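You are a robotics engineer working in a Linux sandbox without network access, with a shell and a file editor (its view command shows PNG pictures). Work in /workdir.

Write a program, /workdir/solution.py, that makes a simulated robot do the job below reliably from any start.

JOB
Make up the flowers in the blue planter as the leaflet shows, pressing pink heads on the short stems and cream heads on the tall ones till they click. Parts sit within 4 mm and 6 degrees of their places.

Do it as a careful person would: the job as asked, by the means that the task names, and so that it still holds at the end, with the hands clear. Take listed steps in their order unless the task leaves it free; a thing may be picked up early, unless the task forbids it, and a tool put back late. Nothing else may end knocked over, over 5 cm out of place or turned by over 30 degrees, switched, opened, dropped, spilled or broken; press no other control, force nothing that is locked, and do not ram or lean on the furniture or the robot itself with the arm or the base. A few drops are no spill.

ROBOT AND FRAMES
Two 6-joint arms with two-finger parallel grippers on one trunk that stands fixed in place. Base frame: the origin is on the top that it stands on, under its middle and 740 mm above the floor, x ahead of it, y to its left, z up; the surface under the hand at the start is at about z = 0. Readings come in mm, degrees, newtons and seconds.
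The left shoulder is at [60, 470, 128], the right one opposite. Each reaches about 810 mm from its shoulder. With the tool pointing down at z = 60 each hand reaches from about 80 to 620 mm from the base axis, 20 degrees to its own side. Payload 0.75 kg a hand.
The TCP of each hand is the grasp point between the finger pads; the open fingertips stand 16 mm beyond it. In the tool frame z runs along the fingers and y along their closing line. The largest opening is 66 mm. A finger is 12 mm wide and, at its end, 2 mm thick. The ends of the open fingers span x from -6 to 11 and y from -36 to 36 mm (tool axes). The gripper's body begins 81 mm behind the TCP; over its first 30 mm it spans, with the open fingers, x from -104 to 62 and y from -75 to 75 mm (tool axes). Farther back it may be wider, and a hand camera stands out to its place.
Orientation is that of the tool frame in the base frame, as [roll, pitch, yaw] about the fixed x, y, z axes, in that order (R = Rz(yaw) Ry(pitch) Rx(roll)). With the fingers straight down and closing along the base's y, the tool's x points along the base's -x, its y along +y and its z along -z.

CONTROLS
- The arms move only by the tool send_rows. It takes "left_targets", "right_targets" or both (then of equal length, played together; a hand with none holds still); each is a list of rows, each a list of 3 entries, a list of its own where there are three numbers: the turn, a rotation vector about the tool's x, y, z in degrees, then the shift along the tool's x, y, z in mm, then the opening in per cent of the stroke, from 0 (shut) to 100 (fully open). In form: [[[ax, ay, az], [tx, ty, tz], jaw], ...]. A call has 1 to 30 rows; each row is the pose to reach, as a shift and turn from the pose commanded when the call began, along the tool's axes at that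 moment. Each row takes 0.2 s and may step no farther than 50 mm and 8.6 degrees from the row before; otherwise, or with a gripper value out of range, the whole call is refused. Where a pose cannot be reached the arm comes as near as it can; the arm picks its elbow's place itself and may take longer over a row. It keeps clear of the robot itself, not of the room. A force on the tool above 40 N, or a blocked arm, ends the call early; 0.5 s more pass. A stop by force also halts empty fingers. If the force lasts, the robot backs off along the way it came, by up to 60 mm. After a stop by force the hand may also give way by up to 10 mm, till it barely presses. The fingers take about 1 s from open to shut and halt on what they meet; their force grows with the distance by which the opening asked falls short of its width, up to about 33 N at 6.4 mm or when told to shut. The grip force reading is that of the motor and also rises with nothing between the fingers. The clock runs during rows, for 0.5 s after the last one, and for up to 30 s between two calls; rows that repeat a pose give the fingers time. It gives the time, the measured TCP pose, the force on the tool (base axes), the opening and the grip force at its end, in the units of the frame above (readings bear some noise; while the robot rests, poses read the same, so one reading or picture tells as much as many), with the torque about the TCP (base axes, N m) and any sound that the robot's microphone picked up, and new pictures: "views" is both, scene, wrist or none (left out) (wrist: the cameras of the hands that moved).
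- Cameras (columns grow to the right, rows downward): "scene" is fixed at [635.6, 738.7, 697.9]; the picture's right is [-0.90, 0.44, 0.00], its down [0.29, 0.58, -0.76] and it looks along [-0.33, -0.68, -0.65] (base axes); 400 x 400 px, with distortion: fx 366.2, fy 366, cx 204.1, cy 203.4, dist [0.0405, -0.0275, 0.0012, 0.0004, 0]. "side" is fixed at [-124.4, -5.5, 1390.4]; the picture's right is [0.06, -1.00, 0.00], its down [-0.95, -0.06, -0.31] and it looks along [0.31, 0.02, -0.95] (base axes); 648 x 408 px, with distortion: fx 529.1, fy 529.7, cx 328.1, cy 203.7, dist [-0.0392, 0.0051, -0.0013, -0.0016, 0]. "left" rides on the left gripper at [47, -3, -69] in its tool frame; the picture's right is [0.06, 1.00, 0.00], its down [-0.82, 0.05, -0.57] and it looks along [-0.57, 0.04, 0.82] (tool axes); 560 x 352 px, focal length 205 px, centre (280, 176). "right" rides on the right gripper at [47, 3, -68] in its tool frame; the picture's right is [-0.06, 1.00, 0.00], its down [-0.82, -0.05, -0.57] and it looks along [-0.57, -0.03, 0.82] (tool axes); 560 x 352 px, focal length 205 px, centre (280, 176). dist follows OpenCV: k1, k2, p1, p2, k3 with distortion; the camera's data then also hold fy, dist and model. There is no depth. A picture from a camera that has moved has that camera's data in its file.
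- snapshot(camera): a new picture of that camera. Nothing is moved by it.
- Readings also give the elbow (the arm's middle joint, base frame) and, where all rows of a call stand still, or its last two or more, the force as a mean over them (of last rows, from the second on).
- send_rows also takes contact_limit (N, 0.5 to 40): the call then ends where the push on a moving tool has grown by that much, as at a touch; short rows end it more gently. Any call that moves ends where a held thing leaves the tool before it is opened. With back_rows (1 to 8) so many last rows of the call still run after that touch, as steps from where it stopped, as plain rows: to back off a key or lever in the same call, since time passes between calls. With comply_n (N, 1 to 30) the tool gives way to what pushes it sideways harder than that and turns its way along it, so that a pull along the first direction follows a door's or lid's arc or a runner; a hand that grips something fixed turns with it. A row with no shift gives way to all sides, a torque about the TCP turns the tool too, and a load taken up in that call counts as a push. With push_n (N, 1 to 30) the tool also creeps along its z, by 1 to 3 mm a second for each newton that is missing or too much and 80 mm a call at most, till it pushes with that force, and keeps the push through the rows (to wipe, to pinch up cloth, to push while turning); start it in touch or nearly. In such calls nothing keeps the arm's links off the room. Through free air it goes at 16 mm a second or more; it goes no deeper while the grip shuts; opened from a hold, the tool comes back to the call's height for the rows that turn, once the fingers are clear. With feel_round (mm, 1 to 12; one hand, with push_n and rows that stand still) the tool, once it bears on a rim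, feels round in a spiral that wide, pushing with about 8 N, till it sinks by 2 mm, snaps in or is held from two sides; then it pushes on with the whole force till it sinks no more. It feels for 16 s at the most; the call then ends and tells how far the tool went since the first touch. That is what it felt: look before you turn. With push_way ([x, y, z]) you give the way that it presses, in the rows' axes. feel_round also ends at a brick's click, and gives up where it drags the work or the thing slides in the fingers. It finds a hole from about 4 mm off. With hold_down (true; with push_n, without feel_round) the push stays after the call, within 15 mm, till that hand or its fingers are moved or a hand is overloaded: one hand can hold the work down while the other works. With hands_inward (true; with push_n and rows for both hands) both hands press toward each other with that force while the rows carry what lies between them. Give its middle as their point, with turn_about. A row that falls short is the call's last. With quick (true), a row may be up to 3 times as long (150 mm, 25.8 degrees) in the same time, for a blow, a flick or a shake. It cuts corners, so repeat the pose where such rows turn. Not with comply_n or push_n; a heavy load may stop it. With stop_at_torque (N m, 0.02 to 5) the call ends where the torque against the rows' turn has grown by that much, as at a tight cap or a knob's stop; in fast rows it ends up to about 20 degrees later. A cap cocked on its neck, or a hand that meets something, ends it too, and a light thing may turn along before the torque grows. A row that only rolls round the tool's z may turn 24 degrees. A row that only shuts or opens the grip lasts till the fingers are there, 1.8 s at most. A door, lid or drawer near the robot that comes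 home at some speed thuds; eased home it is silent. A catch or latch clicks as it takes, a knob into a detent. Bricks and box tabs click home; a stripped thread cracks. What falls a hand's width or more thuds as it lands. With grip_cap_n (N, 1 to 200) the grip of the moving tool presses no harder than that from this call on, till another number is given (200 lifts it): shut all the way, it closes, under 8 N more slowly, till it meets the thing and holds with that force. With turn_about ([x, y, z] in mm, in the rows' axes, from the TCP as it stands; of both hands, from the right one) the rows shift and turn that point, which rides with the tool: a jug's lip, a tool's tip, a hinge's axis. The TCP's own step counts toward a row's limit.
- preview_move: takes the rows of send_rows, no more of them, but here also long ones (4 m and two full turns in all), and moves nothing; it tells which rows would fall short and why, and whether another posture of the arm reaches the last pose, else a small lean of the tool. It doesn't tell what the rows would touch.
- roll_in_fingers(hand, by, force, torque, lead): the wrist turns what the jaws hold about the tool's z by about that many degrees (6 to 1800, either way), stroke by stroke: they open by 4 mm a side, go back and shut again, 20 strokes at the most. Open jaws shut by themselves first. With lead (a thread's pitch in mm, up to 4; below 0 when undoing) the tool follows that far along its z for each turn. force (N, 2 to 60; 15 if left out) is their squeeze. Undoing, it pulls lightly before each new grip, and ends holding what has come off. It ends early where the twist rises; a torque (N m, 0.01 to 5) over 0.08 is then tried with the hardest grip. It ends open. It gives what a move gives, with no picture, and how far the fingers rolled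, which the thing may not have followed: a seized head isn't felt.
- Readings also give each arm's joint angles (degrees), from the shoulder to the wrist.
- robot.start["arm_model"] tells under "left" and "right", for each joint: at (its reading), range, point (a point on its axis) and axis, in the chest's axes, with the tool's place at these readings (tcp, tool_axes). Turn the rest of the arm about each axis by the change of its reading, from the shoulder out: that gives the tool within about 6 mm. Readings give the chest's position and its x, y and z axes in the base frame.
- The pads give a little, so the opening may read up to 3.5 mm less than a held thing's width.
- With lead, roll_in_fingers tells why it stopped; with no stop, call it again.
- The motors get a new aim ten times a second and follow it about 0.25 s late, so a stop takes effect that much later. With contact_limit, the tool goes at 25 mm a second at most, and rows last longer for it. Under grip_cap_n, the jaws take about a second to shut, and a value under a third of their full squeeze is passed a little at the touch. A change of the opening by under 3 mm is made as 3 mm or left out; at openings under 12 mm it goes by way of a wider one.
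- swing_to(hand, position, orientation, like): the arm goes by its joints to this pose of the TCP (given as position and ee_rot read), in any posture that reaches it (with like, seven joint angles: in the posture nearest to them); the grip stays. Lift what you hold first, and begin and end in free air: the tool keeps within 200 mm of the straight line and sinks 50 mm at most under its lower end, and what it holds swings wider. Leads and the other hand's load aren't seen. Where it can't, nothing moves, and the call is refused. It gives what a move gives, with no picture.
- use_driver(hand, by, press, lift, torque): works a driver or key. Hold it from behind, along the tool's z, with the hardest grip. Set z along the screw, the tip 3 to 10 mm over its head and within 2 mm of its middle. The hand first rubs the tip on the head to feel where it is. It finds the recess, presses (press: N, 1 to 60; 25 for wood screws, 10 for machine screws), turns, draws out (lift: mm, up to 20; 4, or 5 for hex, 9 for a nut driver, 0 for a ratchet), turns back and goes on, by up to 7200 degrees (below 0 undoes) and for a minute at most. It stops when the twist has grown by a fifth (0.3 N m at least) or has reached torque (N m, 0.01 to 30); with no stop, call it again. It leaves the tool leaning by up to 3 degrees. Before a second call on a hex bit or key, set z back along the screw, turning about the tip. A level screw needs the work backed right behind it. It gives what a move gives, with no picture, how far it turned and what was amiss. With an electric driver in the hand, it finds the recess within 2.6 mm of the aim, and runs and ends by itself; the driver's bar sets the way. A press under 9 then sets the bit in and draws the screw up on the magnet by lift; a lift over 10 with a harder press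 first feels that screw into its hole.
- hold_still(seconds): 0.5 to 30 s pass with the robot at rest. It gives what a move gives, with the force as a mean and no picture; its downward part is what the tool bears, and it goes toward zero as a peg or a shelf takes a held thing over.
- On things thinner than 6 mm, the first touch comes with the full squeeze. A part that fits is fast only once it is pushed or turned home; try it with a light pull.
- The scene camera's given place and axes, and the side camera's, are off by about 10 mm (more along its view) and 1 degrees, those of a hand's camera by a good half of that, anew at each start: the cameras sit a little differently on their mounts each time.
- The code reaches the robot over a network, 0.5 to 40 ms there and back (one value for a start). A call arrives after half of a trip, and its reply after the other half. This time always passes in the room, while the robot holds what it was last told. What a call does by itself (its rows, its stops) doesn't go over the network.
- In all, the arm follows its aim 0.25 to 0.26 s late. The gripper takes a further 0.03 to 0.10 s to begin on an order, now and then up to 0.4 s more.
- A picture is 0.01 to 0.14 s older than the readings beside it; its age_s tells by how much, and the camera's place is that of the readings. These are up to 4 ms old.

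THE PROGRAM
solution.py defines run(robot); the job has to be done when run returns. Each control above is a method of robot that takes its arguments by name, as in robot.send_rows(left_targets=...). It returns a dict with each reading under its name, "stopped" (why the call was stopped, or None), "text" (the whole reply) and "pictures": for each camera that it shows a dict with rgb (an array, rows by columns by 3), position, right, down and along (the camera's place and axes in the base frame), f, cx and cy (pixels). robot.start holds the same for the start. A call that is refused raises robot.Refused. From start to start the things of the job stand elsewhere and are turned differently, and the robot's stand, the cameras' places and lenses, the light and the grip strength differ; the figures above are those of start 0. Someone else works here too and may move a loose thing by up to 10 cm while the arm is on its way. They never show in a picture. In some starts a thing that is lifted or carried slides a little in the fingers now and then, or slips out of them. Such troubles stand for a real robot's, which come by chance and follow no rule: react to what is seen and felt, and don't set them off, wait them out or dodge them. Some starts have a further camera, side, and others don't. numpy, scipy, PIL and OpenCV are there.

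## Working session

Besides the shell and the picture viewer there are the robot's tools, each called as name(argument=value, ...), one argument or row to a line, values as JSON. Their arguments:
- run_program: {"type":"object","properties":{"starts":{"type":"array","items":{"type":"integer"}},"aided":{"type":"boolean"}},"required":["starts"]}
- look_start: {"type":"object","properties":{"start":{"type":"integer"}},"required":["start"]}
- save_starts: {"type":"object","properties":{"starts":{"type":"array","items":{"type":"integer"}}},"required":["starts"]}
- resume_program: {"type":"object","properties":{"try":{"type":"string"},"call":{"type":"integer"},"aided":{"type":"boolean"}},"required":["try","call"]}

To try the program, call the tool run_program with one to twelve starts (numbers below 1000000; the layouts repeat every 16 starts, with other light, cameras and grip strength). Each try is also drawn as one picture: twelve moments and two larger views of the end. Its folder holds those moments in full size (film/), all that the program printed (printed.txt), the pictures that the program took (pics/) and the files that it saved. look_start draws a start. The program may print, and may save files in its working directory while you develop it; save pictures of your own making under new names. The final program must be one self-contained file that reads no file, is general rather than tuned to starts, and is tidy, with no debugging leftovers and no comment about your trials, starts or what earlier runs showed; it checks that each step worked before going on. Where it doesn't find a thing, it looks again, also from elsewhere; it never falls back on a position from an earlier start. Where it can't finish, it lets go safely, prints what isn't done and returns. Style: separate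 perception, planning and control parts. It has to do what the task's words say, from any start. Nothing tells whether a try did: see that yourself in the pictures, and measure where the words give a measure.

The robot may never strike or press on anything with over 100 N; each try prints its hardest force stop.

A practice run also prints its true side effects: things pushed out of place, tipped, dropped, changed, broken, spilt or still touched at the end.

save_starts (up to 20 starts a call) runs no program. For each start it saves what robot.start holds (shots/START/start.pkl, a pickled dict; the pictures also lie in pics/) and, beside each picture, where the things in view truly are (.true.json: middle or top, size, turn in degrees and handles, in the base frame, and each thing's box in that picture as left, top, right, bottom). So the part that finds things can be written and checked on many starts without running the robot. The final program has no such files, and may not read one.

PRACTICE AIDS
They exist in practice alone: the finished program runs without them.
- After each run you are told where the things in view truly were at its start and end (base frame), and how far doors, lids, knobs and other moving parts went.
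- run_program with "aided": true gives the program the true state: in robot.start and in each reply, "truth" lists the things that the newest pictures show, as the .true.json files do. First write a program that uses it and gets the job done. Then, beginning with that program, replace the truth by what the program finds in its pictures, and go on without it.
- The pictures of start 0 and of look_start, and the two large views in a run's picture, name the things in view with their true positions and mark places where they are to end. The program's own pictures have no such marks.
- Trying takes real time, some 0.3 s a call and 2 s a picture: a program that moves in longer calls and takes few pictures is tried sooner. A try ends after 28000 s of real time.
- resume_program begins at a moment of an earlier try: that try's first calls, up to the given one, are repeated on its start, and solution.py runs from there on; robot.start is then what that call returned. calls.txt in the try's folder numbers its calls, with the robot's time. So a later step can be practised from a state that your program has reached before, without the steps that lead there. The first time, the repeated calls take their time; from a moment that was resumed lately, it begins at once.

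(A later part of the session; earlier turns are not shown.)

```bash
cd /workdir && cat src/j_skills.py
```

```text
from i_rig import *
# ======================================================================================
# Control: handling the parts
# ======================================================================================

ROD_DEPTH, PEG_ENTERED, TRIES_PER_GRIP = 25.0, 1.0, 4
# By family of parts: the ranges and slopes from which to watch one go in, and the spots to be seen round its seat.
WATCH = {'block': ((250, 300, 380, 480), (22, 32, 42), np.array([[x, 0, 5] for x in (-130, -60, 60, 130)])),
         'head': ((135, 165, 210, 280, 380), (10, 2, 20, 32), np.outer([-6, 0, 6, 14], UP)),
         **dict.fromkeys(('sprig', 'stem'), ((165, 200, 260, 340, 450), (33, 24, 45), np.outer([1, 12, 30, 55], UP)))}
# How well (mm) the seat has to be measured before a part is led in.
AIM_WITHIN = {'block': 1.3, 'sprig': 1.2, 'stem': 1.2, 'head': 0.7}


class Astray(Setback):
    """What a part was to go into or onto is not where it was."""


def backed(tool, by):
    return shifted(tool, -by * tool[:3, 2])


def has_slipped(held, grip):
    """Whether a held part sits so differently from a planned grip that the plan no longer holds."""
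    slide = carry(inverse(held.frame), GRIP_POINT) - carry(grip.tool, GRIP_POINT)
    return abs(slide[2]) > 6 or held.axis @ grip.tool[2, :3] < np.cos(10 * DEG)


class Place:
    """Where a part belongs: on a base, at a seat given in the base's frame, sunk in by a depth."""

    def __init__(self, kind, base, seat, depth):
        self.kind, self.base, self.seat, self.depth = kind, base, np.array(seat, float), depth

    @property
    def frame(self):
        return self.base.frame @ pose(self.seat - self.depth * UP)

    def goal(self):
        """A rod is let go part way in, and slides home by itself; the block had better not be turned round."""
        early = self.depth - ROD_DEPTH if self.base.kind == 'block' else 0
        return Goal(shifted(self.frame, early * UP) @ spins_for(self.kind), True,
                    np.array([0, 4]) if self.kind == 'block' else 0)

    def holds(self, part):
        """Whether a part is believed to be in this place."""
        return part.kind == self.kind and part.axis[2] > 0.99 and norm(part.at(0) - self.frame[:3, 3]) < 6

    def settle(self, part):
        """Takes it that a part is in this place."""
        part.frame = laid_level(self.frame, pose(self.frame[:3, 3], part.frame[:3, :3]))
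        part.fitted = True
        return part


class Skills:
    """Picks parts up, hands them over, puts them down and fits them; a step that fails raises a setback."""

    def __init__(self, rig):
        self.rig = rig

    @property
    def room(self):
        return self.rig.room

    @contextlib.contextmanager
    def way_out(self, arm, opening, tool=None):
        """After a setback at close quarters, a hand that holds nothing opens and goes back to a pose."""
        tool = arm.tool if tool is None else tool
        try:
            yield
        except Setback:
            if not arm.held:
                arm.grip(opening)
                arm.go_straight(tool, 8)
            raise

    def confirm(self, arm, thing, reach):
        """Refines where a loose thing is, by the camera of the hand that goes for it; a setback if it isn't there."""
        fit = refit_thing(thing, arm.look(), reach, self.rig.screens([thing]))
        log('confirm', thing.kind, round(fit.agreement, 2), len(fit.hits), fit.moved[:3], fit.moved[3:] / DEG)  # dev
        show('confirm', *[(view, fit.frame, fit) for view in fit.views])  # dev
        if fit.agreement < LEAST_AGREEMENT:
            raise Setback(f'the {thing.kind} is not where it was', thing.middle)
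        thing.frame = fit.frame
        thing.settled()

    @staticmethod
    def close_on(arm, thing, grasp, where=None):
        """Moves in the last bit and shuts the fingers."""
        arm.creep(np.zeros(3), grasp[:3, 3], grasp[:3, 2])
        if (grasp[:3, 3] - arm.tool[:3, 3]) @ grasp[:3, 2] > 4:
            raise Setback(f'the fingers did not get round the {thing.kind}', where)
        part = inverse(arm.tool) @ thing.frame
        arm.grip(0)
        log('closed', arm.opening, arm.link.reply[arm.hand + '_finger_force'], between_pads(thing.kind, part)[:3, 3], between_pads(thing.kind, part)[:3, 2])  # dev
        if not is_held_width(thing.kind, arm.opening):
            raise Setback(f'the fingers did not shut on the {thing.kind}', where)
        arm.held, arm.tries_left = Thing(thing.kind, between_pads(thing.kind, part)), TRIES_PER_GRIP

    def pick(self, thing, motion):
        """Takes a loose thing and lifts it, looking at it again and again on the way in."""
        rig, arm = self.rig, self.rig.arms[motion.hand]
        rig.park(rig.other(arm))
        rig.move(arm, motion.postures[0])
        self.confirm(arm, thing, 7)
        arm.grip(motion.opening)
        with self.way_out(arm, motion.opening):
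            for back in (30, 9):
                motion = rig.planner.adjusted_pick(thing, motion)
                grasp = arm.model.tool(motion.postures[AT_PART])
                if motion.cost > WORST_COST or pose_gap(grasp, arm.tool)[1] > 35 * DEG:
                    raise Setback(f'the {thing.kind} lies otherwise than it seemed')
                rig.slide(arm, backed(grasp, back), 8)
                self.confirm(arm, thing, 4)
            self.close_on(arm, thing, grasp, thing.middle)
            self.room.things.remove(thing)
            lifted = arm.go_straight(shifted(arm.tool, PICK_WAY[-1][1] * UP), 8)
            rig.check_hold(arm)
            if not lifted:
                self.let_go(arm)
                raise Setback(f'the {thing.kind} could not be lifted', thing.middle)

    def let_go(self, arm):
        """Opens the fingers; gives the part as it was let go."""
        part, arm.held = Thing(arm.held.kind, arm.tool @ arm.held.frame), None
        arm.grip(OPENING[family(part.kind)][1])
        self.room.things.append(part)
        return part

    @staticmethod
    def draw_back(arm):
        arm.go_straight(backed(arm.tool, PLACE_WAY[-1][0]), 8)

    def hand_over(self, give, take):
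        """Passes the held part to the other hand, whose camera leads it to its grip."""
        rig = self.rig
        giver, taker = rig.arms[give.hand], rig.arms[take.hand]
        rig.park(taker)
        rig.move(giver, give.postures[-1])
        taker.grip(take.opening)
        rig.move(taker, take.postures[0])
        seen = Thing(giver.held.kind, giver.held.frame)
        with self.way_out(taker, take.opening):
            for back in (30, 9):
                view = taker.look()
                rig.check_hold(giver)
                fit = find_held(seen, giver.hand, view, rig.screens((), [giver]), False)
                if fit is None:
                    raise Setback(f'the {seen.kind} is not to be seen in the fingers')
                log('handover', round(fit.agreement, 2), len(fit.hits), fit.moved[:3], fit.moved[3:] / DEG)  # dev
                show('handover', (view, giver.tool @ fit.frame, fit))  # dev
                seen.frame, giver.held.frame = fit.frame, between_pads(seen.kind, fit.frame)
                if has_slipped(giver.held, give.grip):
                    raise Setback(f'the {seen.kind} has slipped in the fingers')
                part = Thing(seen.kind, giver.tool @ fit.frame)
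                grasps = part.frame @ spins_for(part.kind, 2) @ take.grip.tool
                grasp = min(grasps, key=lambda tool: pose_gap(tool, taker.tool)[1])
                rig.slide(taker, backed(grasp, back), 8)
            # Should this grip miss, the part sits otherwise than it seems, and is better put down and taken anew.
            giver.tries_left = min(giver.tries_left, 0)
            self.close_on(taker, part, grasp)
        giver.held = None
        giver.grip(give.opening)
        giver.go_straight(backed(giver.tool, HANDOVER_WAY[0][0]), 8)
        rig.check_hold(taker)
        rig.park(giver)

    def put_down(self, motion):
        """Sets the held part down on the table; gives the part."""
        rig, arm = self.rig, self.rig.arms[motion.hand]
        rig.park(rig.other(arm))
        rig.move(arm, motion.postures[0])
        down = arm.model.tool(motion.postures[AT_PART])
        with self.way_out(arm, motion.opening):
            rig.slide(arm, shifted(down, 12 * UP), 8)
        arm.creep(np.zeros(3), down[:3, 3] - 2 * UP, -UP, 2.0, 4.0)
        part = self.let_go(arm).settled()
        self.draw_back(arm)
        return part

    def lower_and_release(self, arm):
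        """Lets the held part down where the hand is, for want of a better way to be rid of it."""
        start, (centres, radii) = arm.tool, arm.model.balls(arm.q, arm.opening, arm.load)
        arm.go_straight(shifted(start, -(centres[:, 2] - radii - 4).min() * UP), 5, contact_limit=15)
        self.let_go(arm)
        arm.go_straight(start, 8)

    def fit(self, place, motion):
        """Brings the held part to its place and fits it there; gives the part."""
        rig, arm = self.rig, self.rig.arms[motion.hand]
        watcher = rig.other(arm)
        rig.park(watcher)
        rig.move(arm, motion.postures[0])
        level, home = arm.tool[2, 3], True
        try:
            gauge = self.line_up(arm, watcher, place, motion.grip)
            if place.kind == 'block':
                self.seat_block(arm, place, gauge)
            elif 'head' in place.kind:
                home = self.press_head(arm, watcher, place, gauge)
            else:
                self.insert_rod(arm, gauge)
        except Setback:
            if arm.held:
                arm.go_straight(shifted(arm.tool, max(level - arm.tool[2, 3], 0) * UP), 6)
            else:
                arm.grip(motion.opening)
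                self.draw_back(arm)
            raise
        part = place.settle(self.let_go(arm))
        part.home = home
        self.draw_back(arm)
        return part

    def measure(self, arm, watcher, place, gauge):
        """Takes a picture into the gauge; gives which of 'part' and 'base' it failed to show."""
        view, screens = watcher.look(), self.rig.screens([place.base], [arm])
        self.rig.check_hold(arm)
        part = find_held(gauge.part, arm.hand, view, screens + gauge.base.solids(), True)
        held = Thing(place.kind, arm.tool @ (part or gauge.part).frame)
        base = find_base(gauge.base, place.seat, view, screens + held.solids())
        log('gauge', *[fit and (round(fit.agreement, 2), len(fit.hits), round(fit.end_seen(end), 2)) for fit, end in ((part, 0), (base, place.seat[2]))])  # dev
        show('gauge', (view, held.frame, part or Fit(SHAPES[place.kind], held.frame, [], [1] * 6)), (view, (base or gauge.base).frame, base or Fit(SHAPES[place.base.kind], held.frame, [], [1] * 6)))  # dev
        if part and base:
            gauge.add(view.eye, part, base)
            arm.held.frame = between_pads(place.kind, part.frame)
        return [name for name, fit in (('part', part), ('base', base)) if not fit]

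    def line_up(self, arm, watcher, place, grip):
        """Brings the part's foot just above its seat, watched from two sides by the other hand's camera."""
        rig, gauge, unseen = self.rig, Gauge(arm.held, place.base, place.seat), []
        ranges, slopes, spots = WATCH[family(place.kind)]
        seat, spots = carry(place.base.frame, place.seat), carry(place.base.frame, place.seat + spots)
        green = [solid for thing in self.room.things if thing is not place.base
                 and family(thing.kind) in ('sprig', 'stem') for solid in thing.solids()]
        sight = Sight(spots, ranges, slopes, [place.base], green * (place.kind != 'block'))
        if place.kind == 'block':
            sight.used.append(carry(place.base.frame, 300 * EX))
        for _ in range(5):
            first = gauge.last is None
            sight.points = np.vstack([spots] + [carry(arm.tool, arm.held.at(5))] * first)
            if not rig.turn_to(watcher, sight):
                break
            eye, missing = carry(watcher.tool, watcher.model.mount[:3, 3]), self.measure(arm, watcher, place, gauge)
            if missing:
                unseen += missing
                sight.useless.append(eye)
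                if first and unseen.count('base') > 1:
                    break
                continue
            sight.used = [eye] + sight.used * (not first)
            if has_slipped(arm.held, grip):
                raise Setback(f'the {place.kind} has slipped in the fingers')
            if first:
                rig.slide(arm, gauge.over_seat(arm.tool, 24), 8)
                rig.slide(arm, gauge.over_seat(arm.tool, 14), 5)
                if 'head' in place.kind:
                    self.measure(arm, watcher, place, gauge)
            elif gauge.spread < AIM_WITHIN[family(place.kind)]:
                break
        if gauge.last is None and 'base' in unseen:
            raise Astray(f'the {place.base.kind} is not where it was', seat)
        if gauge.spread > 2 * AIM_WITHIN[family(place.kind)]:
            raise Setback(f'the {place.kind} and its place cannot be seen well')
        drift = (carry(gauge.base.frame, place.seat) - seat) * [0.4, 0.4, 0]
        self.room.move_arrangement(place.base, shifted(place.base.frame, drift))
        rig.slide(arm, gauge.over_seat(arm.tool, 10), 4)
        return gauge

    def find_opening(self, arm, gauge, depth, resistance):
        """Lowers the foot so far into its seat; where it lands on the rim, feels round for the opening."""
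        arm.creep(gauge.foot, gauge.goal + 2.5 * UP, -UP, 2.5)
        arm.creep(gauge.foot, gauge.goal - depth * UP, -UP, 1.5, resistance)
        if gauge.depth(arm.tool) < depth - 2:
            log('feeling at', gauge.depth(arm.tool), gauge.goal - carry(arm.tool, gauge.foot))  # dev
            above = gauge.goal + (1.5 - gauge.depth(arm.tool)) * UP
            arm.relax()
            self.rig.slide(arm, shifted(arm.tool, above + 3 * UP - carry(arm.tool, gauge.foot)), 2)
            arm.creep(gauge.foot, above, -UP, 1.5, resistance)
            arm.push_down(5, feel_round=5)
        self.rig.check_hold(arm)

    def sink(self, arm, gauge, depth):
        """Lowers a part that has entered its seat straight down to a depth; gives by how much it falls short."""
        to_go = depth - gauge.depth(arm.tool)
        if to_go < -4:
            self.rig.slide(arm, shifted(arm.tool, -to_go * UP), 5)
        elif gauge.depth(arm.tool) > 3.5:
            arm.creep(gauge.foot, carry(arm.tool, gauge.foot) - to_go * UP, -UP, 4.5, 8.0)
        log('depth', gauge.depth(arm.tool))  # dev
        self.rig.check_hold(arm)
        return depth - gauge.depth(arm.tool)

    def seat_block(self, arm, place, gauge):
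        """If one end catches on the rim, the block swivels; it is then drawn lengthwise till that end drops in."""
        self.find_opening(arm, gauge, 8, 6.0)
        short = self.sink(arm, gauge, place.depth + 3)
        for way in (gauge.base.frame[:3, 0], -gauge.base.frame[:3, 0]):
            if 7 < short < place.depth - 5:
                arm.relax()
                self.rig.slide(arm, shifted(arm.tool, 7 * UP), 3)
                arm.creep(gauge.foot, gauge.goal + 9 * way - gauge.depth(arm.tool) * UP, way)
                short = self.sink(arm, gauge, place.depth + 3)
        if short > 7:
            raise Setback('the block did not go into the planter')
        self.room.move_arrangement(place.base, shifted(place.base.frame, gauge.aside(arm.tool) * 0.7))

    def insert_rod(self, arm, gauge):
        self.find_opening(arm, gauge, 5, 4.0)
        if self.sink(arm, gauge, ROD_DEPTH) > 6:
            raise Setback(f'the {arm.held.kind} did not go into its hole')

    def press(self, arm, gauge, least=-np.inf):
        """Presses the head ever harder; true at its click. Gives up if it is held up above the least depth."""
        link, free = self.rig.link, arm.force[2]
        clicks = link.clicks
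        arm.creep(gauge.foot, gauge.goal - 2.5 * UP, -UP, 1.2, 4.0, 0.75)
        for _ in range(18):
            log('      press', round(arm.force[2] - free, 1), round(gauge.depth(arm.tool), 1))  # dev
            if link.clicks > clicks or arm.force[2] - free > 9 and gauge.depth(arm.tool) < least:
                break
            if not arm.lean(-(4 if arm.force[2] < 34 else 14) * UP):
                break
        return link.clicks > clicks

    def has_caught(self, arm, watcher, place, gauge):
        """Lifts the head a little and looks whether it has caught on its stem; if so, lowers it again."""
        arm.relax()
        arm.creep(gauge.foot, carry(arm.tool, gauge.foot) + 17 * UP, UP, 4.0)
        view, screens = watcher.look(), self.rig.screens([place.base], [arm])
        self.rig.check_hold(arm)
        part = find_held(gauge.part, arm.hand, view, screens + gauge.base.solids(), True) or gauge.part
        caught = comes_along(gauge.base, Thing(place.kind, arm.tool @ part.frame), view, screens)
        if caught:
            arm.creep(gauge.foot, gauge.goal + 3 * UP, -UP, 3.0)
        return caught

    @staticmethod
    def loosen(arm):
        """Opens the fingers for a moment, so that a head that sits askew on its stem can right itself."""
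        arm.relax()
        arm.grip(arm.opening + 8)
        arm.relax()
        arm.grip(0)

    def press_head(self, arm, watcher, place, gauge):
        """Presses the head onto its stem; true if it clicked, false if it is on but did not."""
        arm.creep(gauge.foot, gauge.goal + 4.5 * UP, -UP, 2.0)
        self.measure(arm, watcher, place, gauge)
        clicked = self.press(arm, gauge, PEG_ENTERED)
        if not clicked:
            before = gauge.depth(arm.tool)
            arm.relax()
            if gauge.depth(arm.tool) > before + 1.5:
                clicked = self.press(arm, gauge, PEG_ENTERED)
        if not clicked:
            if not self.has_caught(arm, watcher, place, gauge):
                raise Setback(f'the {place.kind} missed its stem')
            clicked = self.press(arm, gauge)
        for _ in range(3):
            if not clicked:
                self.loosen(arm)
                self.rig.check_hold(arm)
                clicked = self.press(arm, gauge)
        arm.relax()
        return clicked

    def check_fitted(self, part, watcher):
        """Looks whether a part sits in its place, from a second side if the first doesn't bear that out."""
        rig = self.rig
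        screens = rig.screens([part], [rig.other(watcher)])
        view = watcher.look()
        verdicts = [shows_part(view, part, screens)]
        spot = part.at(min(60, LENGTH[part.kind] / 2 + 15))
        sight = Sight(spot[None], (200, 260, 340, 450), (30, 15, 45), [part])
        sight.useless.append(view.eye)
        if not verdicts[0] and rig.turn_to(watcher, sight):
            verdicts.append(shows_part(watcher.look(), part, screens))
        return any(verdicts) or False not in verdicts
```

```bash
cd /workdir && cat src/k_job.py; cat src/i_rig.py
```

```text
from j_skills import *
# ======================================================================================
# The job, in the leaflet's order
# ======================================================================================

STEPS = [(kind, hole) for kind, holes in (
    ('block', [None]), ('sprig', [0, 2, 4, 6]), ('short stem', [1, 3, 5]), ('pink head', [1, 3, 5]),
    ('tall stem', [7, 8, 9, 10]), ('cream head', [7, 8, 9, 10])) for hole in holes]
MOST_SETBACKS, MOST_SETBACKS_IN_ALL = 10, 70
# Setbacks, and what pictures without the expected content may cause in the numerical work.
FAULTS = (Setback, ArithmeticError, LookupError, ValueError, cv2.error)
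SEARCH_SPOTS = np.array([[x, y, 0] for x in (230, 500) for y in (0, 270, -270, 540)], float)


class Missing(Setback):
    """A part that is needed is not known to be anywhere."""

    def __init__(self, kind):
        super().__init__(f'no loose {kind} is in sight')
        self.kind = kind


class Job:
    """Fills the places one by one, recovers from setbacks, and checks the result."""

    def __init__(self, robot):
        self.rig = Rig(robot)
        self.skills = Skills(self.rig)
        self.done, self.within_reach, self.searched_in_vain, self.setbacks = {}, set(), [], 0

    def loose(self, kind):
        return [thing for thing in self.rig.room.of_kind(kind) if not thing.fitted]

    def place_of(self, kind, hole, done):
        """Where a part belongs; None if what it goes into or onto is not among the steps done."""
        if kind == 'block':
            if not self.loose('planter'):
                raise Missing('planter')
            planter = self.loose('planter')[0]
            for block in self.loose('block'):
                planter.frame = laid_level(planter.frame, pose(planter.at(0), block.frame[:3, :3]))
            return Place(kind, planter, PLANTER_RIM * UP, PLANTER_RIM - PLANTER_FLOOR)
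        if 'head' in kind:
            stem = done.get(('short stem' if kind == 'pink head' else 'tall stem', hole))
            return stem and Place(kind, stem, LENGTH[stem.kind] * UP, PEG_LENGTH)
        block = done.get(('block', None))
        return block and Place(kind, block, HOLES[hole] + BLOCK_SIZE[2] * UP, BLOCK_SIZE[2])

    def in_the_way(self, place):
        """Loose parts that lie in or on the planter, or on the block that is to go into it."""
        boxes = [Solid(box.frame @ pose(LENGTH[box.kind] * UP), [*size[:2] / 2, 14]) for box, size in
                 [(place.base, PLANTER_SIZE - 6)] + [(block, BLOCK_SIZE - 6) for block in self.loose('block')]]
        boxes += [Solid(place.base.frame @ pose(25 * UP), BLOCK_SIZE / 2)]
        return [thing for thing in self.rig.room.things if thing.kind not in ('planter', 'block')
                and (clearance(boxes, thing.balls()[:, :3], 30) - thing.balls()[:, 3]).min() < 0]

    def hemmed_in(self):
        """Loose parts that would be much harder to take in their turn, when more stands in the planter."""
        planner, planned, hemmed = self.rig.planner, dict(self.done), []
        for kind, steps in itertools.groupby(STEPS, lambda step: step[0]):
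            for step in steps:
                planned[step] = planned.get(step) or Thing(kind, self.place_of(*step, planned).frame)
            gone = [thing for earlier, _ in planned for thing in self.loose(earlier)]
            added = [part for part in planned.values() if part and not part.fitted]
            for thing in self.loose(kind):
                if thing not in self.within_reach:
                    later = planner.pick_cost(thing, gone, added)
                    if later > GOOD_COST / 2 and later > planner.pick_cost(thing) + 3:
                        hemmed.append(thing)
                    else:
                        self.within_reach.add(thing)
        return hemmed

    def choose(self, things, goal):
        """The thing that gets to the goal best, and how."""
        planner, options = self.rig.planner, []
        picks = {thing: planner.all_picks(thing) for thing in things}
        for plan in [planner.transfer] * bool(goal) + [planner.best_transfer]:
            options += [(thing, plan(thing, goal, picks[thing])) for thing in things if picks[thing]]
            options = [option for option in options if option[1]]
            if any(transfer.cost < GOOD_COST + 3 for _, transfer in options):
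                break
        return min(options, key=lambda option: option[1].cost, default=(None, None))

    @contextlib.contextmanager
    def trying(self, *motions):
        """Has the motions shunned from now on if they end in a setback."""
        try:
            yield
        except Setback:
            self.rig.planner.shun(*motions)
            raise

    def fetch(self, place):
        """Picks up a part for a place, or first one that has to be moved to a spare place."""
        urgent = self.in_the_way(place) if place.kind == 'block' else self.hemmed_in()
        things = [thing for thing in urgent if thing.kind != place.kind] or urgent or self.loose(place.kind)
        if not things:
            raise Missing(place.kind)
        thing, transfer = self.choose(things, place.goal() if things[0].kind == place.kind else None)
        self.within_reach.update(things if thing is None else [thing])
        if thing is None:
            thing = things[self.rig.chance.integers(len(things))]
            raise Setback(f'no way to take a {thing.kind} was found', thing.middle)
        log('PICK', thing.kind, thing.middle.round(), transfer.pick.hand, round(transfer.pick.cost, 1), round(transfer.cost, 1), 'handover' * bool(transfer.handover), 'relay' * (not transfer.goal.fitted))  # dev
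        with self.trying(transfer.pick):
            self.skills.pick(thing, transfer.pick)

    def ways_on(self, arm, place):
        """Transfers for the held part, the best first: to the place, to rest on the table, or down just as it hangs.

        It goes to the table if it isn't for that place, or if it had better be gripped anew.
        """
        planner, held = self.rig.planner, arm.held
        holding = Motion(arm.hand, Grip(held.kind, inverse(held.frame)), arm.opening, None, 0.0)
        if place and held.kind == place.kind and arm.tries_left > 0:
            yield planner.best_transfer(held, place.goal(), [holding])
        if arm.tries_left > -2:
            yield planner.best_transfer(held, None, [holding])
        yield planner.lay_down(held, holding)

    def bring(self, arm, place):
        """Takes the held part a step toward a place; gives it once fitted."""
        held, skills = arm.held, self.skills
        transfer = next(filter(None, self.ways_on(arm, place)), None)
        arm.tries_left -= 1
        if transfer is None:
            raise Setback(f'no way to go on with the {held.kind} was found')
        log('HOLD', held.kind, arm.hand, round(transfer.cost, 1), 'handover' * bool(transfer.handover), 'relay' * (not transfer.goal.fitted))  # dev
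        with self.trying(*transfer.handover or [transfer.place]):
            if transfer.handover:
                skills.hand_over(*transfer.handover)
                return None
            if not transfer.goal.fitted:
                self.within_reach.add(skills.put_down(transfer.place))
                return None
            part = skills.fit(place, transfer.place)
        with contextlib.suppress(Setback):
            part.fitted = skills.check_fitted(part, self.rig.other(arm))
        if not part.fitted:
            self.rig.room.things.remove(part)
            raise Setback(f'the {part.kind} is not to be seen in its place', part.middle)
        return part

    def advance(self, place):
        """Takes the next step toward filling a place; gives the part once it is fitted."""
        for thing in self.loose(place.kind):
            if place.holds(thing) and 'head' not in place.kind:
                return place.settle(thing)
        return self.bring(self.rig.holder, place) if self.rig.holder else self.fetch(place)

    def search(self, kind):
        """Looks for a part, first over all of the table, then from nearer by, spot by spot; false if in vain."""
        if self.searched_in_vain.count(kind) < 2:
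            self.rig.survey()
            for spot in SEARCH_SPOTS:
                if not self.loose(kind):
                    self.rig.look_around(spot)
            self.searched_in_vain += [kind] * (not self.loose(kind))
        return bool(self.loose(kind))

    def recover(self, setback):
        """Looks again at where a setback happened; false if there is no use in going on."""
        rig = self.rig
        for arm in rig.arms.values():
            if not arm.held and arm.opening < 15:
                arm.grip(25)
        if isinstance(setback, Missing):
            return self.search(setback.kind)
        if setback.where is not None and not rig.look_around(setback.where):
            rig.survey()
        if isinstance(setback, Astray):
            self.inspect()
        return True

    def fill(self, kind, hole):
        """Fits one part, trying again after setbacks; gives the part, or None if it has to give up."""
        self.rig.planner.shunned.clear()
        most, trouble = min(self.setbacks + MOST_SETBACKS, MOST_SETBACKS_IN_ALL), None
        for _ in range(4 * MOST_SETBACKS):
            if self.setbacks >= most:
                break
            try:
                setback, trouble = trouble, None
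                if setback and not self.recover(setback):
                    break
                place = self.place_of(kind, hole, self.done)
                part = place and self.advance(place)
                if part or not place:
                    return part
            except FAULTS as fault:
                print(f'{kind}: {fault}')
                log('SETBACK', fault if isinstance(fault, Setback) else 'CRASH ' + __import__('traceback').format_exc())  # dev
                self.setbacks, trouble = self.setbacks + 1, fault if isinstance(fault, Setback) else None
        return None

    def fill_all(self):
        """Always goes on with the first step that isn't done, till each is done or has failed twice."""
        failed = []
        while True:
            step = next((step for step in STEPS if not self.done.get(step) and failed.count(step) < 2), None)
            if step is None:
                return
            log('STEP', *step, job=self)  # dev
            self.done[step] = self.fill(*step)
            failed += [step] * (not self.done[step])

    def clear_hands(self):
        """Puts down what is still held, and parks both arms."""
        rig = self.rig
        for _ in range(4):
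            if rig.holder:
                with contextlib.suppress(*FAULTS):
                    self.bring(rig.holder, None)
        if rig.holder:
            with contextlib.suppress(Setback):
                self.skills.lower_and_release(rig.holder)
        for arm in 2 * list(rig.arms.values()):
            with contextlib.suppress(Setback):
                rig.park(arm)

    def come_undone(self, block):
        """The steps whose parts are seen, from several sides, not to be in their places."""
        rig, undone = self.rig, []
        points = carry(block.frame, [[x, 0, z] for x in (-105, 105) for z in (60, 190)])
        views = rig.views_of(Sight(points, (330, 400, 480), (35, 25, 45), rig.room.arrangement()), 3)
        for step, part in self.done.items():
            verdicts = [shows_part(view, part, rig.screens([part])) for view in views if part]
            if not any(verdicts) and verdicts.count(False) > 1:
                undone.append(step)
        log('INSPECT', len(views), undone)  # dev
        return undone

    def inspect(self):
        """Forgets the parts that are not in the arrangement, even after its own place has been found anew."""
        block = self.done.get(('block', None))
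        if not block or not self.come_undone(block):
            return
        self.rig.look_around(block.middle, 200)
        undone = self.come_undone(block)
        for step in undone:
            print(f'{step[0]}: it is no longer to be seen in its place')
            self.rig.room.things.remove(self.done.pop(step))
        if undone:
            self.rig.look_around(block.middle, 200)

    def report(self):
        """Prints what isn't done."""
        faults = []
        for kind, hole in STEPS:
            part, name = self.done.get((kind, hole)), kind if hole is None else f'{kind} at hole {hole + 1}'
            if not part or not part.home:
                faults.append(f'{name} ({"pressed on, but no click was heard" if part else "not fitted"})')
        print('Not done: ' + ', '.join(faults) if faults else 'The arrangement is made up.')

    def run(self):
        try:
            if self.rig.planner is None:
                self.rig.first_survey()
            self.fill_all()
            self.clear_hands()
            log('STEP', 'inspect', job=self)  # dev
            self.inspect()
            self.fill_all()
        except FAULTS as fault:
            print(f'Giving up: {fault}')
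            log('CRASH', __import__('traceback').format_exc())  # dev
        if self.rig.planner:
            self.clear_hands()
        self.report()


def run(robot):
    Job(robot).run()
from h_arm import *
# ======================================================================================
# Control: both arms in the room, and looking about with their cameras
# ======================================================================================

# Postures (of the left arm) from which the cameras see all of the table, high above anything on it.
SURVEY = np.array([
    [-33, -39, 112, 15, 78, 120], [-68, -16, 92, 25, 77, 121], [-69, 3, 71, 41, 101, 97], [-32, 14, 58, -24, 87, 78],
    [4, 7, 60, 2, 97, 81], [14, -25, 97, 3, 101, 124], [35, -40, 113, -35, 89, 15], [15, -26, 109, -45, 100, -69],
    [46, -24, 108, -47, 92, -111], [98, -23, 108, -43, 101, -85], [65, -16, 102, -40, 76, -107],
    [36, -2, 86, -37, 79, -91], [-22, 25, 51, -50, 99, -78], [-23, 9, 74, -44, 82, -123],
    [-57, -24, 105, -39, 70, -106], [-96, -29, 100, 22, 94, -93], [-112, -34, 111, 40, 92, -70]]) * DEG
RAISE = np.array([0, -14, 4, 0, 0, 0]) * DEG


class Rig:
    """Both arms, and what is known of the room."""

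    def __init__(self, robot):
        self.link = Link(robot)
        self.arms = {hand: Arm(self.link, hand) for hand in SIDE}
        self.room = self.planner = None
        self.chance = np.random.default_rng(0)

    @property
    def holder(self):
        return next((arm for arm in self.arms.values() if arm.held), None)

    def other(self, arm):
        return self.arms[OTHER[arm.hand]]

    def check_hold(self, arm):
        """Raises a setback if the arm has lost what it held, or has come to hold it by a wrong spot."""
        if arm.held and not is_held_width(arm.held.kind, arm.opening):
            arm.grip(0)
            if arm.opening < EMPTY_WIDTH:
                lost, arm.held = Thing(arm.held.kind, arm.tool @ arm.held.frame), None
                raise Setback(f'the {lost.kind} is not in the fingers', lost.middle)
            if arm.tries_left >= 0:
                arm.tries_left = -1
                raise Setback(f'the {arm.held.kind} has slipped in the fingers')

    def expect(self, arm, done, text):
        self.check_hold(arm)
        if not done:
            raise Setback(f'the {arm.hand} arm was held up {text}')

    def route(self, arm, goal):
        """The corners of a free way to a posture, if need be back along the arm's trail; None if there is none."""
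        upright = arm.held.axis if arm.held and arm.held.kind == 'block' else None
        space = self.planner.space(arm.hand, (), self.other(arm).solids())
        way = functools.partial(space.route, chance=self.chance, opening=arm.opening, load=arm.load, upright=upright)
        corners, parked = way(arm.q, goal), mirrored(arm.hand, PARK)
        if corners is None:
            onward = way(parked, goal)
            back = onward and (way(arm.q, parked, through=arm.trail) or way(arm.q, parked))
            corners = back and back + onward
        return corners

    def move(self, arm, goal, corners=None):
        """Takes an arm to a posture by a free way; it goes on where a row merely falls short."""
        for tries_left in (2, 1, 0):
            if np.abs(arm.q - goal).max() < 1.5 * DEG:
                return
            corners = corners or self.route(arm, goal)
            if corners is None:
                raise Setback(f'the {arm.hand} arm has no free way')
            log('move', arm.hand, (np.array(corners) / DEG).round().astype(int).tolist())  # dev
            arm.trail += [arm.q, *corners]
            done, corners = arm.travel(corners, 0.6 if arm.held else 0.85), None
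            log('   off', (arm.q - goal) / DEG)  # dev
            self.expect(arm, done or tries_left and not self.link.reply['stopped'], 'on its way')
            if done:
                return

    def slide(self, arm, tool, step=12.0):
        """Takes the tool to a pose on a straight line."""
        self.expect(arm, arm.go_straight(tool, step), 'on a straight move')

    def park(self, arm):
        self.move(arm, mirrored(arm.hand, PARK))
        arm.trail.clear()

    def screens(self, skip=(), arms=()):
        """What may hide something from a camera."""
        return (self.room.TRUNK + [solid for thing in self.room.things if thing not in skip for solid in thing.solids()]
                + [solid for arm in arms for solid in arm.model.solids(arm.q, arm.opening)])

    def turn_to(self, arm, sight):
        """Brings a free hand to where its camera has this sight; false if there is no such place."""
        other = self.other(arm)
        screens = self.screens(sight.skip, [other]) + self.room.sheets
        for posture in self.planner.viewpoints(arm.hand, sight, screens, other.solids(), arm.q):
            corners = self.route(arm, posture)
            if corners:
                if arm.opening < FULL_OPENING - 4:
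                    arm.grip(FULL_OPENING)
                self.move(arm, posture, corners)
                log('viewpoint', arm.hand, (carry(arm.tool, arm.model.mount[:3, 3]) - sight.points.mean(0)).round())  # dev
                return True
        return False

    def sweep(self, jitter):
        """Pictures from all the survey postures, each moved at random by about so many degrees."""
        views = []
        for arm in self.arms.values():
            if not arm.held:
                arm.grip(FULL_OPENING)
                for posture in SURVEY:
                    change = self.chance.normal(size=6) * jitter * DEG * [1, 0, 0, 1, 1, 2]
                    self.expect(arm, arm.travel([mirrored(arm.hand, posture + change)]), 'while looking about')
                    views.append(arm.look())
                self.expect(arm, arm.travel([mirrored(arm.hand, PARK)]), 'while looking about')
        return views

    def first_survey(self):
        """Calibrates the arms by the pictures of a sweep, and finds the room and the parts in them."""
        for arm in self.arms.values():
            self.expect(arm, arm.travel([arm.q + RAISE]), 'while rising')
        for arm in self.arms.values():
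            self.expect(arm, arm.travel([mirrored(arm.hand, PARK)]), 'while rising')
        views = self.sweep(0)
        if not Calibration(list(self.link.models.values()), views).fit():
            views += self.sweep(3)
            if not Calibration(list(self.link.models.values()), views).fit():
                raise Setback('the cameras could not be calibrated')
        for hand, model in self.link.models.items():
            model.table_colour = measure_table_colour([view for view in views if view.hand == hand])
        self.room = Room(views)
        self.room.take_in(views, WORK_LOW, WORK_HIGH)
        self.level_on_table(views)
        self.room.mark_out()
        self.planner = Planner(self.link.models, self.room)

    def level_on_table(self, views):
        """Makes the table the level zero, going by the block, whose height is known."""
        for block in self.room.of_kind('block'):
            height = fit_thing(block, views, 3).frame[2, 3]
            log('table at', height)  # dev
            if block.axis[2] > 0.999 and abs(height) < 8:
                for model in self.link.models.values():
                    model.footing = shifted(model.footing, -height * UP)
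                for thing in self.room.things:
                    thing.frame = shifted(thing.frame, -height * UP)
                    thing.settled()

    def take_in(self, views, low, high):
        self.room.take_in(views, low, high, [arm.held.kind for arm in self.arms.values() if arm.held])
        self.room.mark_out()

    def survey(self):
        """Looks over all of the table again."""
        for arm in self.arms.values():
            self.park(arm)
        self.take_in(self.sweep(3), WORK_LOW, WORK_HIGH)

    def views_of(self, sight, most):
        """Pictures from several sides, taken by the free hands, the nearer one first."""
        views, target, slopes = [], sight.points.mean(0), np.array(sight.slopes)
        for arm in self.arms.values():
            self.park(arm)
        for arm in sorted(self.arms.values(), key=lambda arm: norm(shoulder(arm.hand) - target)):
            for change in (0, -20, 15, -10)[:most // 2 + 1]:
                sight.slopes = slopes + change
                if not arm.held and len(views) < most and self.turn_to(arm, sight):
                    views.append(arm.look())
                    sight.used.append(views[-1].eye)
            self.park(arm)
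        return views

    def look_around(self, point, radius=150.0):
        """Looks from several sides at what lies round a point; false if there are too few places to do so from."""
        centre, reach = np.r_[point[:2], 30], np.array([radius, radius, 1e3])
        points = centre + np.vstack([0 * UP, radius / 2 * heading(np.arange(4) * np.pi / 2)])
        views = self.views_of(Sight(points, (270, 330, 400, 480), (60, 48, 72)), 6)
        if len(views) >= 3:
            self.take_in(views, np.maximum(centre - reach, WORK_LOW), np.minimum(centre + reach, WORK_HIGH))
        log('found', [(t.kind, t.middle.round(), t.axis.round(2)) for t in self.room.things if norm(t.middle - centre) < radius * 1.4 and not t.fitted])  # dev
        return len(views) >= 3
```

```bash
cd /workdir && cat src/b_parts.py; cat dev/t64.py dev/t63.py dev/tools.py dev/sm.sh
```

```text
from a_geom import *
# ======================================================================================
# The parts. Each one's frame has its origin at the foot and its z toward the top.
# ======================================================================================

PLANTER_SIZE = np.array([272.0, 74.0, 44.0])
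BLOCK_SIZE = np.array([256.0, 58.0, 50.0])
PLANTER_FLOOR, PLANTER_RIM = 8.0, 42.0
FRONT_HOLES = np.array([[x, -16.0, 0] for x in range(-105, 106, 35)])
BACK_HOLES = np.array([[x, 16.0, 0] for x in range(-105, 106, 70)])
HOLES = np.vstack([FRONT_HOLES, BACK_HOLES])
LENGTH = {'planter': 44.0, 'block': 50.0, 'sprig': 122.0, 'short stem': 134.0, 'tall stem': 181.0,
          'pink head': 40.0, 'cream head': 40.0}
STEM_RADIUS, STALK_RADIUS, PEG_RADIUS, PEG_LENGTH, BARE_STALK = 3.3, 3.0, 2.2, 10.0, 66.0
BOWL_HEIGHT, BOWL_RADIUS = 26.0, 21.0
RACK_SIZE = np.array([244.0, 166.0, 31.0])
RACK_HOLES = {'short stem': np.array([[x, 0.0, 0] for x in (-66, 0, 66)]),
              'tall stem': np.array([[x, 58.0, 0] for x in (-99, -33, 33, 99)])}


class Piece:
    """A convex piece of a part, whose colour names what sets its outline off.

    A mark is seen only from above (1) or only from below (-1). The true outline may be off by the roughness.
    """

    def __init__(self, corners, colour, mark=0, roughness=0.0):
        self.corners, self.colour, self.mark, self.roughness = np.array(corners, float), colour, mark, roughness


def lathe(profile, colour, mark=0, at=(0, 0, 0), roughness=0.0):
    """A round piece, from (height, radius) pairs."""
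    ring = heading(np.arange(20) * np.pi / 10)
    return Piece(np.vstack([at + z * UP + radius * ring for z, radius in profile]), colour, mark, roughness)


def slab(size, profile, rounding, colour):
    """A box with round upright edges, from (height, inset) pairs."""
    arcs = [(np.sign(heading(start + 45 * DEG)), heading(start + np.linspace(0, 90, 4) * DEG))
            for start in np.arange(4) * 90 * DEG]
    return Piece(np.vstack([corner * (size / 2 - rounding) + (rounding - inset) * arc + z * UP
                            for z, inset in profile for corner, arc in arcs]), colour)


def stem_shape(length):
    return [lathe([(0, 2.8), (1.5, STEM_RADIUS), (length - PEG_LENGTH, STEM_RADIUS)], 'green'),
            lathe([(length - PEG_LENGTH, PEG_RADIUS), (length - 1, PEG_RADIUS), (length, 1.5)], 'green')]


def head_shape(colour):
    bowl = [(12, 12), (16, 17.2), (21, 20.4), (BOWL_HEIGHT, BOWL_RADIUS), (33, 18.5), (38, 12)]
    return [lathe([(0, 7), (11, 7)], 'green'), lathe([(0, 2.5)], 'dark', -1),
            lathe([(12.5, 11)], 'green', -1, roughness=3), lathe([(37, 3.8)], 'yellow', 1, roughness=2),
            lathe(bowl, colour, roughness=2.5)]


SHAPES = {
    'planter': [slab(PLANTER_SIZE, [(0, 2), (2, 0), (39.5, 0), (41.5, 2)], 8, 'blue')],
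    'block': [slab(BLOCK_SIZE, [(0, 0), (49, 0), (50, 1)], 1.5, 'oak')]
    + [lathe([(BLOCK_SIZE[2], 3.3)], 'dark', 1, hole) for hole in HOLES],
    'sprig': [lathe([(0, 2.6), (1, STALK_RADIUS), (BARE_STALK + 10, STALK_RADIUS)], 'green'),
              lathe([(BARE_STALK, 4), (88, 21), (108, 21), (122, 8)], None)],
    'short stem': stem_shape(LENGTH['short stem']),
    'tall stem': stem_shape(LENGTH['tall stem']),
    'pink head': head_shape('pink'),
    'cream head': head_shape('cream'),
}
# Off the table, a cream bowl may be seen against anything.
RAISED_SHAPES = {**SHAPES, 'cream head': head_shape('pale')}

# Swollen boxes (middle, half sizes, radius) that fill each part.
BULK = {
    'planter': [((0, 0, 4), (133, 34, 1), 3)] + [((0, y, 22), (133, 1, 19), 3) for y in (-33, 33)]
    + [((x, 0, 22), (1, 34, 19), 3) for x in (-132, 132)],
    'block': [((0, 0, 25), (124, 25, 21), 4)],
    'sprig': [((0, 0, 40), (0, 0, 36.5), 3.5)]
    + [((0, 0, z), (0, 0, 0), radius) for z, radius in ((72, 10), (84, 14), (100, 23))],
    **{kind: [((0, 0, LENGTH[kind] / 2), (0, 0, LENGTH[kind] / 2 - 3.5), 3.5)] for kind in RACK_HOLES},
    **{kind: [((0, 0, 7), (0, 0, 0), 7), ((0, 0, 23), (0, 0, 0), 20)] for kind in ('pink head', 'cream head')},
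}


def family(kind):
    return kind.split()[-1]


class Thing:
    """A part, where it is believed to be, whether it has been fitted, and if so, whether it went home."""

    def __init__(self, kind, frame):
        self.kind, self.frame, self.fitted, self.home = kind, frame, False, True

    @property
    def axis(self):
        return self.frame[:3, 2]

    def at(self, height):
        """The point on its axis so far from its foot."""
        return self.frame[:3, 3] + height * self.axis

    @property
    def middle(self):
        return self.at(LENGTH[self.kind] / 2)

    @property
    def corners(self):
        return carry(self.frame, np.vstack([piece.corners for piece in SHAPES[self.kind]]))

    def settled(self):
        """Puts right what can't be: a head at rest that leans a little, a part that reaches into the table."""
        if 'head' in self.kind and abs(self.axis[2]) > 0.96:
            axis = UP * np.sign(self.axis[2])
            self.frame = upright_frame(self.at(BOWL_HEIGHT) - BOWL_HEIGHT * axis, axis)
        self.frame = shifted(self.frame, max(0, -self.corners[:, 2].min()) * UP)
        return self

    def same_as(self, other):
        """Whether both take up the same space."""
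        return family(self.kind) == family(other.kind) and norm(self.middle - other.middle) < 25

    def solids(self):
        return [Solid(self.frame @ pose(middle), half, radius) for middle, half, radius in BULK[self.kind]]

    def balls(self):
        """Balls (x, y, z, radius) that fill it."""
        balls = []
        for middle, half, radius in BULK[self.kind]:
            spans = [np.linspace(-h, h, 1 + int(np.ceil(h / 8))) for h in half]
            balls += [[*carry(self.frame, np.add(middle, spot)), radius] for spot in itertools.product(*spans)]
        return np.array(balls)
from tools import *
run,call=sys.argv[1],int(sys.argv[2]); job=load_job(run,call); S=stream(run,call-22,call); rep={}; V=[]
for c in sorted(S):
    rep.update(S[c][2])
    if S[c][0]=='snapshot' and c>call-int(sys.argv[3]): V.append(View(job.rig.link.models,S[c][1]['camera'],rep))
ev=Evidence(V); p=np.array([float(sys.argv[4]),float(sys.argv[5]),0])
print(len(V)); z=np.arange(30,215,10.)
across=lattice([-4,-4,0],[4,4,0],2.).reshape(-1,3)
print(z); print(ev.support('stalk',p+z[:,None,None]*UP+across).max(1))
ims=[]
for v in V:
    im=v.rgb.copy()
    for h in (40,140,187): cv2.circle(im,v.project(p+h*UP)[0].astype(int),5,(255,0,0),1)
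    ims.append(im)
mont(ims,'/workdir/v/a.png',3,.8)
import re,glob
n=0
for f in sorted(glob.glob('/workdir/runs/0[34]*/out.txt')):
    for l in open(f):
        if ' found [' in l:
            for k,m,a in re.findall(r'\[(short stem|tall stem) \[([^\]]*)\] \[([^\]]*)\]',l):
                m=list(map(float,m.split())); a=list(map(float,a.split()))
                if abs(a[2])>.9:
                    n+=1
                    if abs(m[2]-(73 if 'short' in k else 96.5))>6: print(f.split('/')[-2],l.split()[0],k,m,a)
print(n)
import sys,pickle,time,json,glob; sys.path.insert(0,'/workdir/src'); sys.path.insert(0,'/workdir/dev')
import importlib,os
for _m in sorted(os.listdir('/workdir/src')):
    if _m.endswith('.py'): exec(f'from {_m[:-3]} import *')
from mont import mont
np.set_printoptions(linewidth=200,suppress=True,precision=2)
def old_views(run,E=None,tag=''):
    L=pickle.load(open(f'/workdir/runs/{run}/log.pkl','rb')); E=E or {h:ArmModel(h,L[0]) for h in SIDE}; V=[]
    for l in L[1:]:
        for h,p in l.get('pictures',{}).items():
            if h in SIDE and l['tag'].startswith(tag):
                v=View(E,h,l); v.l=l; v.tag=l['tag']; V.append(v)
    return E,V
def open_mask0(v):
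    dark=(cv2.blur(v.rgb.max(2),(3,3))<70).astype(np.uint8); dark[:120]=0
    dark=cv2.morphologyEx(dark,cv2.MORPH_OPEN,np.ones((5,5),np.uint8))
    return cv2.dilate(dark,np.ones((3,3),np.uint8))==0
def ortho(v,origin,ex,ey,w,h,res=0.25):
    """picture resampled on a plane: origin at the centre, ex right, ey up"""
    a=(np.arange(int(w/res))+.5)*res-w/2;b=h/2-(np.arange(int(h/res))+.5)*res
    P=np.array(origin,float)+a[None,:,None]*np.array(ex,float)+b[:,None,None]*np.array(ey,float)
    uv,d=v.project(P); uv[d<1]=-9
    return cv2.remap(v.rgb,uv[...,0].astype(np.float32),uv[...,1].astype(np.float32),cv2.INTER_CUBIC)
def grid(im,w,h,res,step=10,x0=0,y0=0):
    im=im.copy();o=im.copy()
    for x in np.arange(np.ceil((x0-w/2)/step)*step,x0+w/2,step):
        c=int(round((x-x0+w/2)/res-.5));cv2.line(o,(c,0),(c,im.shape[0]),(255,255,255),1);cv2.putText(im,'%d'%x,(c+1,im.shape[0]-3),0,.35,(255,255,0),1)
    for y in np.arange(np.ceil((y0-h/2)/step)*step,y0+h/2,step):
        c=int(round((h/2-(y-y0))/res-.5));cv2.line(o,(0,c),(im.shape[1],c),(255,255,255),1);cv2.putText(im,'%d'%y,(1,c-2),0,.35,(255,255,0),1)
    return cv2.addWeighted(im,.7,o,.3,0)
def survey_run(s): return f'01{5 if s<8 else 6}_start{s}'
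def all_truth(L):
    T={}
    for l in L:
        t=l.get('truth') or []
        for a in (t['things'] if isinstance(t,dict) else t): T[(a['name'],tuple(a['centre']))]=a
    return list(T.values())
def true_axis(a): return np.sin(a['tilt']*DEG)*heading((a['yaw']-90)*DEG)+np.cos(a['tilt']*DEG)*UP
def load_survey(s):
    E,P=pickle.load(open(f'/workdir/runs/{survey_run(s)}/cal.pkl','rb'))
    L=pickle.load(open(f'/workdir/runs/{survey_run(s)}/log.pkl','rb'))
    V=old_views(survey_run(s),E,'survey')[1]
    for h in SIDE: E[h].table_colour=measure_table_colour([v for v in V if v.hand==h])
    return E,V,all_truth(L[:20]),P
def level_warp(v,im,z,res=2,x0=-120,x1=860,y0=-720,y1=720):
    xs=np.arange(x1,x0,-res);ys=np.arange(y1,y0,-res)
    P=np.stack(np.broadcast_arrays(xs[:,None],ys[None],z),-1); uv,d=v.project(P); uv[d<1]=-9
    return cv2.remap(im,uv[...,0].astype(np.float32),uv[...,1].astype(np.float32),cv2.INTER_LINEAR,borderValue=[np.nan]*4)

def overlay(v,frame,shape,zoom=5,pad=10,size=None,edges=True):
    o=list(outline(v,frame,shape)); 
    c=v.project(carry(frame,np.vstack([p.corners for p in shape])))[0]
    lo=np.clip(c.min(0)-pad,0,[550,342]).astype(int); hi=np.clip(c.max(0)+pad,lo+8,[560,352]).astype(int)
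    if size: zoom=size/max(hi-lo)
    im=np.clip(v.rgb[lo[1]:hi[1],lo[0]:hi[0]]*(170/v.model.table_colour),0,255).astype(np.uint8)
    im=cv2.resize(im,None,fx=zoom,fy=zoom,interpolation=cv2.INTER_CUBIC)
    for piece,P,px,n in o:
        m,w=find_edges(v,piece.colour,px,n,1.5)
        for p,nn,mm,ww in zip(px,n,m,w):
            cv2.circle(im,tuple(((p-lo+.5)*zoom).astype(int)),1,(255,255,0) if ww>.5 else (255,0,0),-1)
    return im
def true_frame(a,O=np.zeros(3)):
    c=np.array(a['centre'])+O; n=a['name']
    if 'planter' in n or 'block' in n: return pose(c-UP*a['size'][2]/2,axis_turn(2,a['yaw']*DEG))
    ax=true_axis(a); return upright_frame(c-ax*a['size'][2]/2,ax)
def kind_of(a):
    n=a['name']
    for k,w in (('planter','planter'),('block','block'),('sprig','sprig'),('short stem','short'),('tall stem','tall'),('pink head','pink'),('cream head','cream')):
        if w in n: return k

def stream(run,lo=0,hi=10**9):
    """{call: (name,args,reply)} with decoded pictures"""
    out={}
    with open(f'/workdir/runs/{run}/log.pkl','rb') as f:
        while True:
            try: c,n,k,d=pickle.load(f)
            except EOFError: break
            if c>hi: break
            if c>=lo:
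                d['pictures']={h:dict(p,rgb=cv2.imdecode(p['rgb'],1)) for h,p in d['pictures'].items()}
                out[c]=(n,k,d)
    return out
def load_job(run,call=None):
    js=sorted(int(f.split('job')[-1][:-4]) for f in glob.glob(f'/workdir/runs/{run}/job*.pkl'))
    c=max([j for j in js if call is None or j<=call] or js[:1])
    return pickle.load(open(f'/workdir/runs/{run}/job{c}.pkl','rb'))
def set_reply(job,S,call):
    rep=dict(job.rig.link.reply)
    for c in sorted(S):
        if c<=call: rep.update(S[c][2])
    job.rig.link.reply=rep
def truths(d,word=''):
    t=d.get('truth') or []
    return [a for a in (t['things'] if isinstance(t,dict) else t) if word in a['name']]
#!/bin/bash
# summary of runs: sm.sh 028
for d in /workdir/runs/$1_start*; do echo "== $(basename $d) $(tail -1 $d/calls.txt 2>/dev/null)"; grep -E "SETBACK|CRASH|Error|missed|feeling|TRUTH|END|handover$|handover |relay|! .*(stopped|reach)" $d/out.txt | grep -v "^[0-9]* handover [0-9]\|PICK" | cut -c1-${2:-170}; done
```

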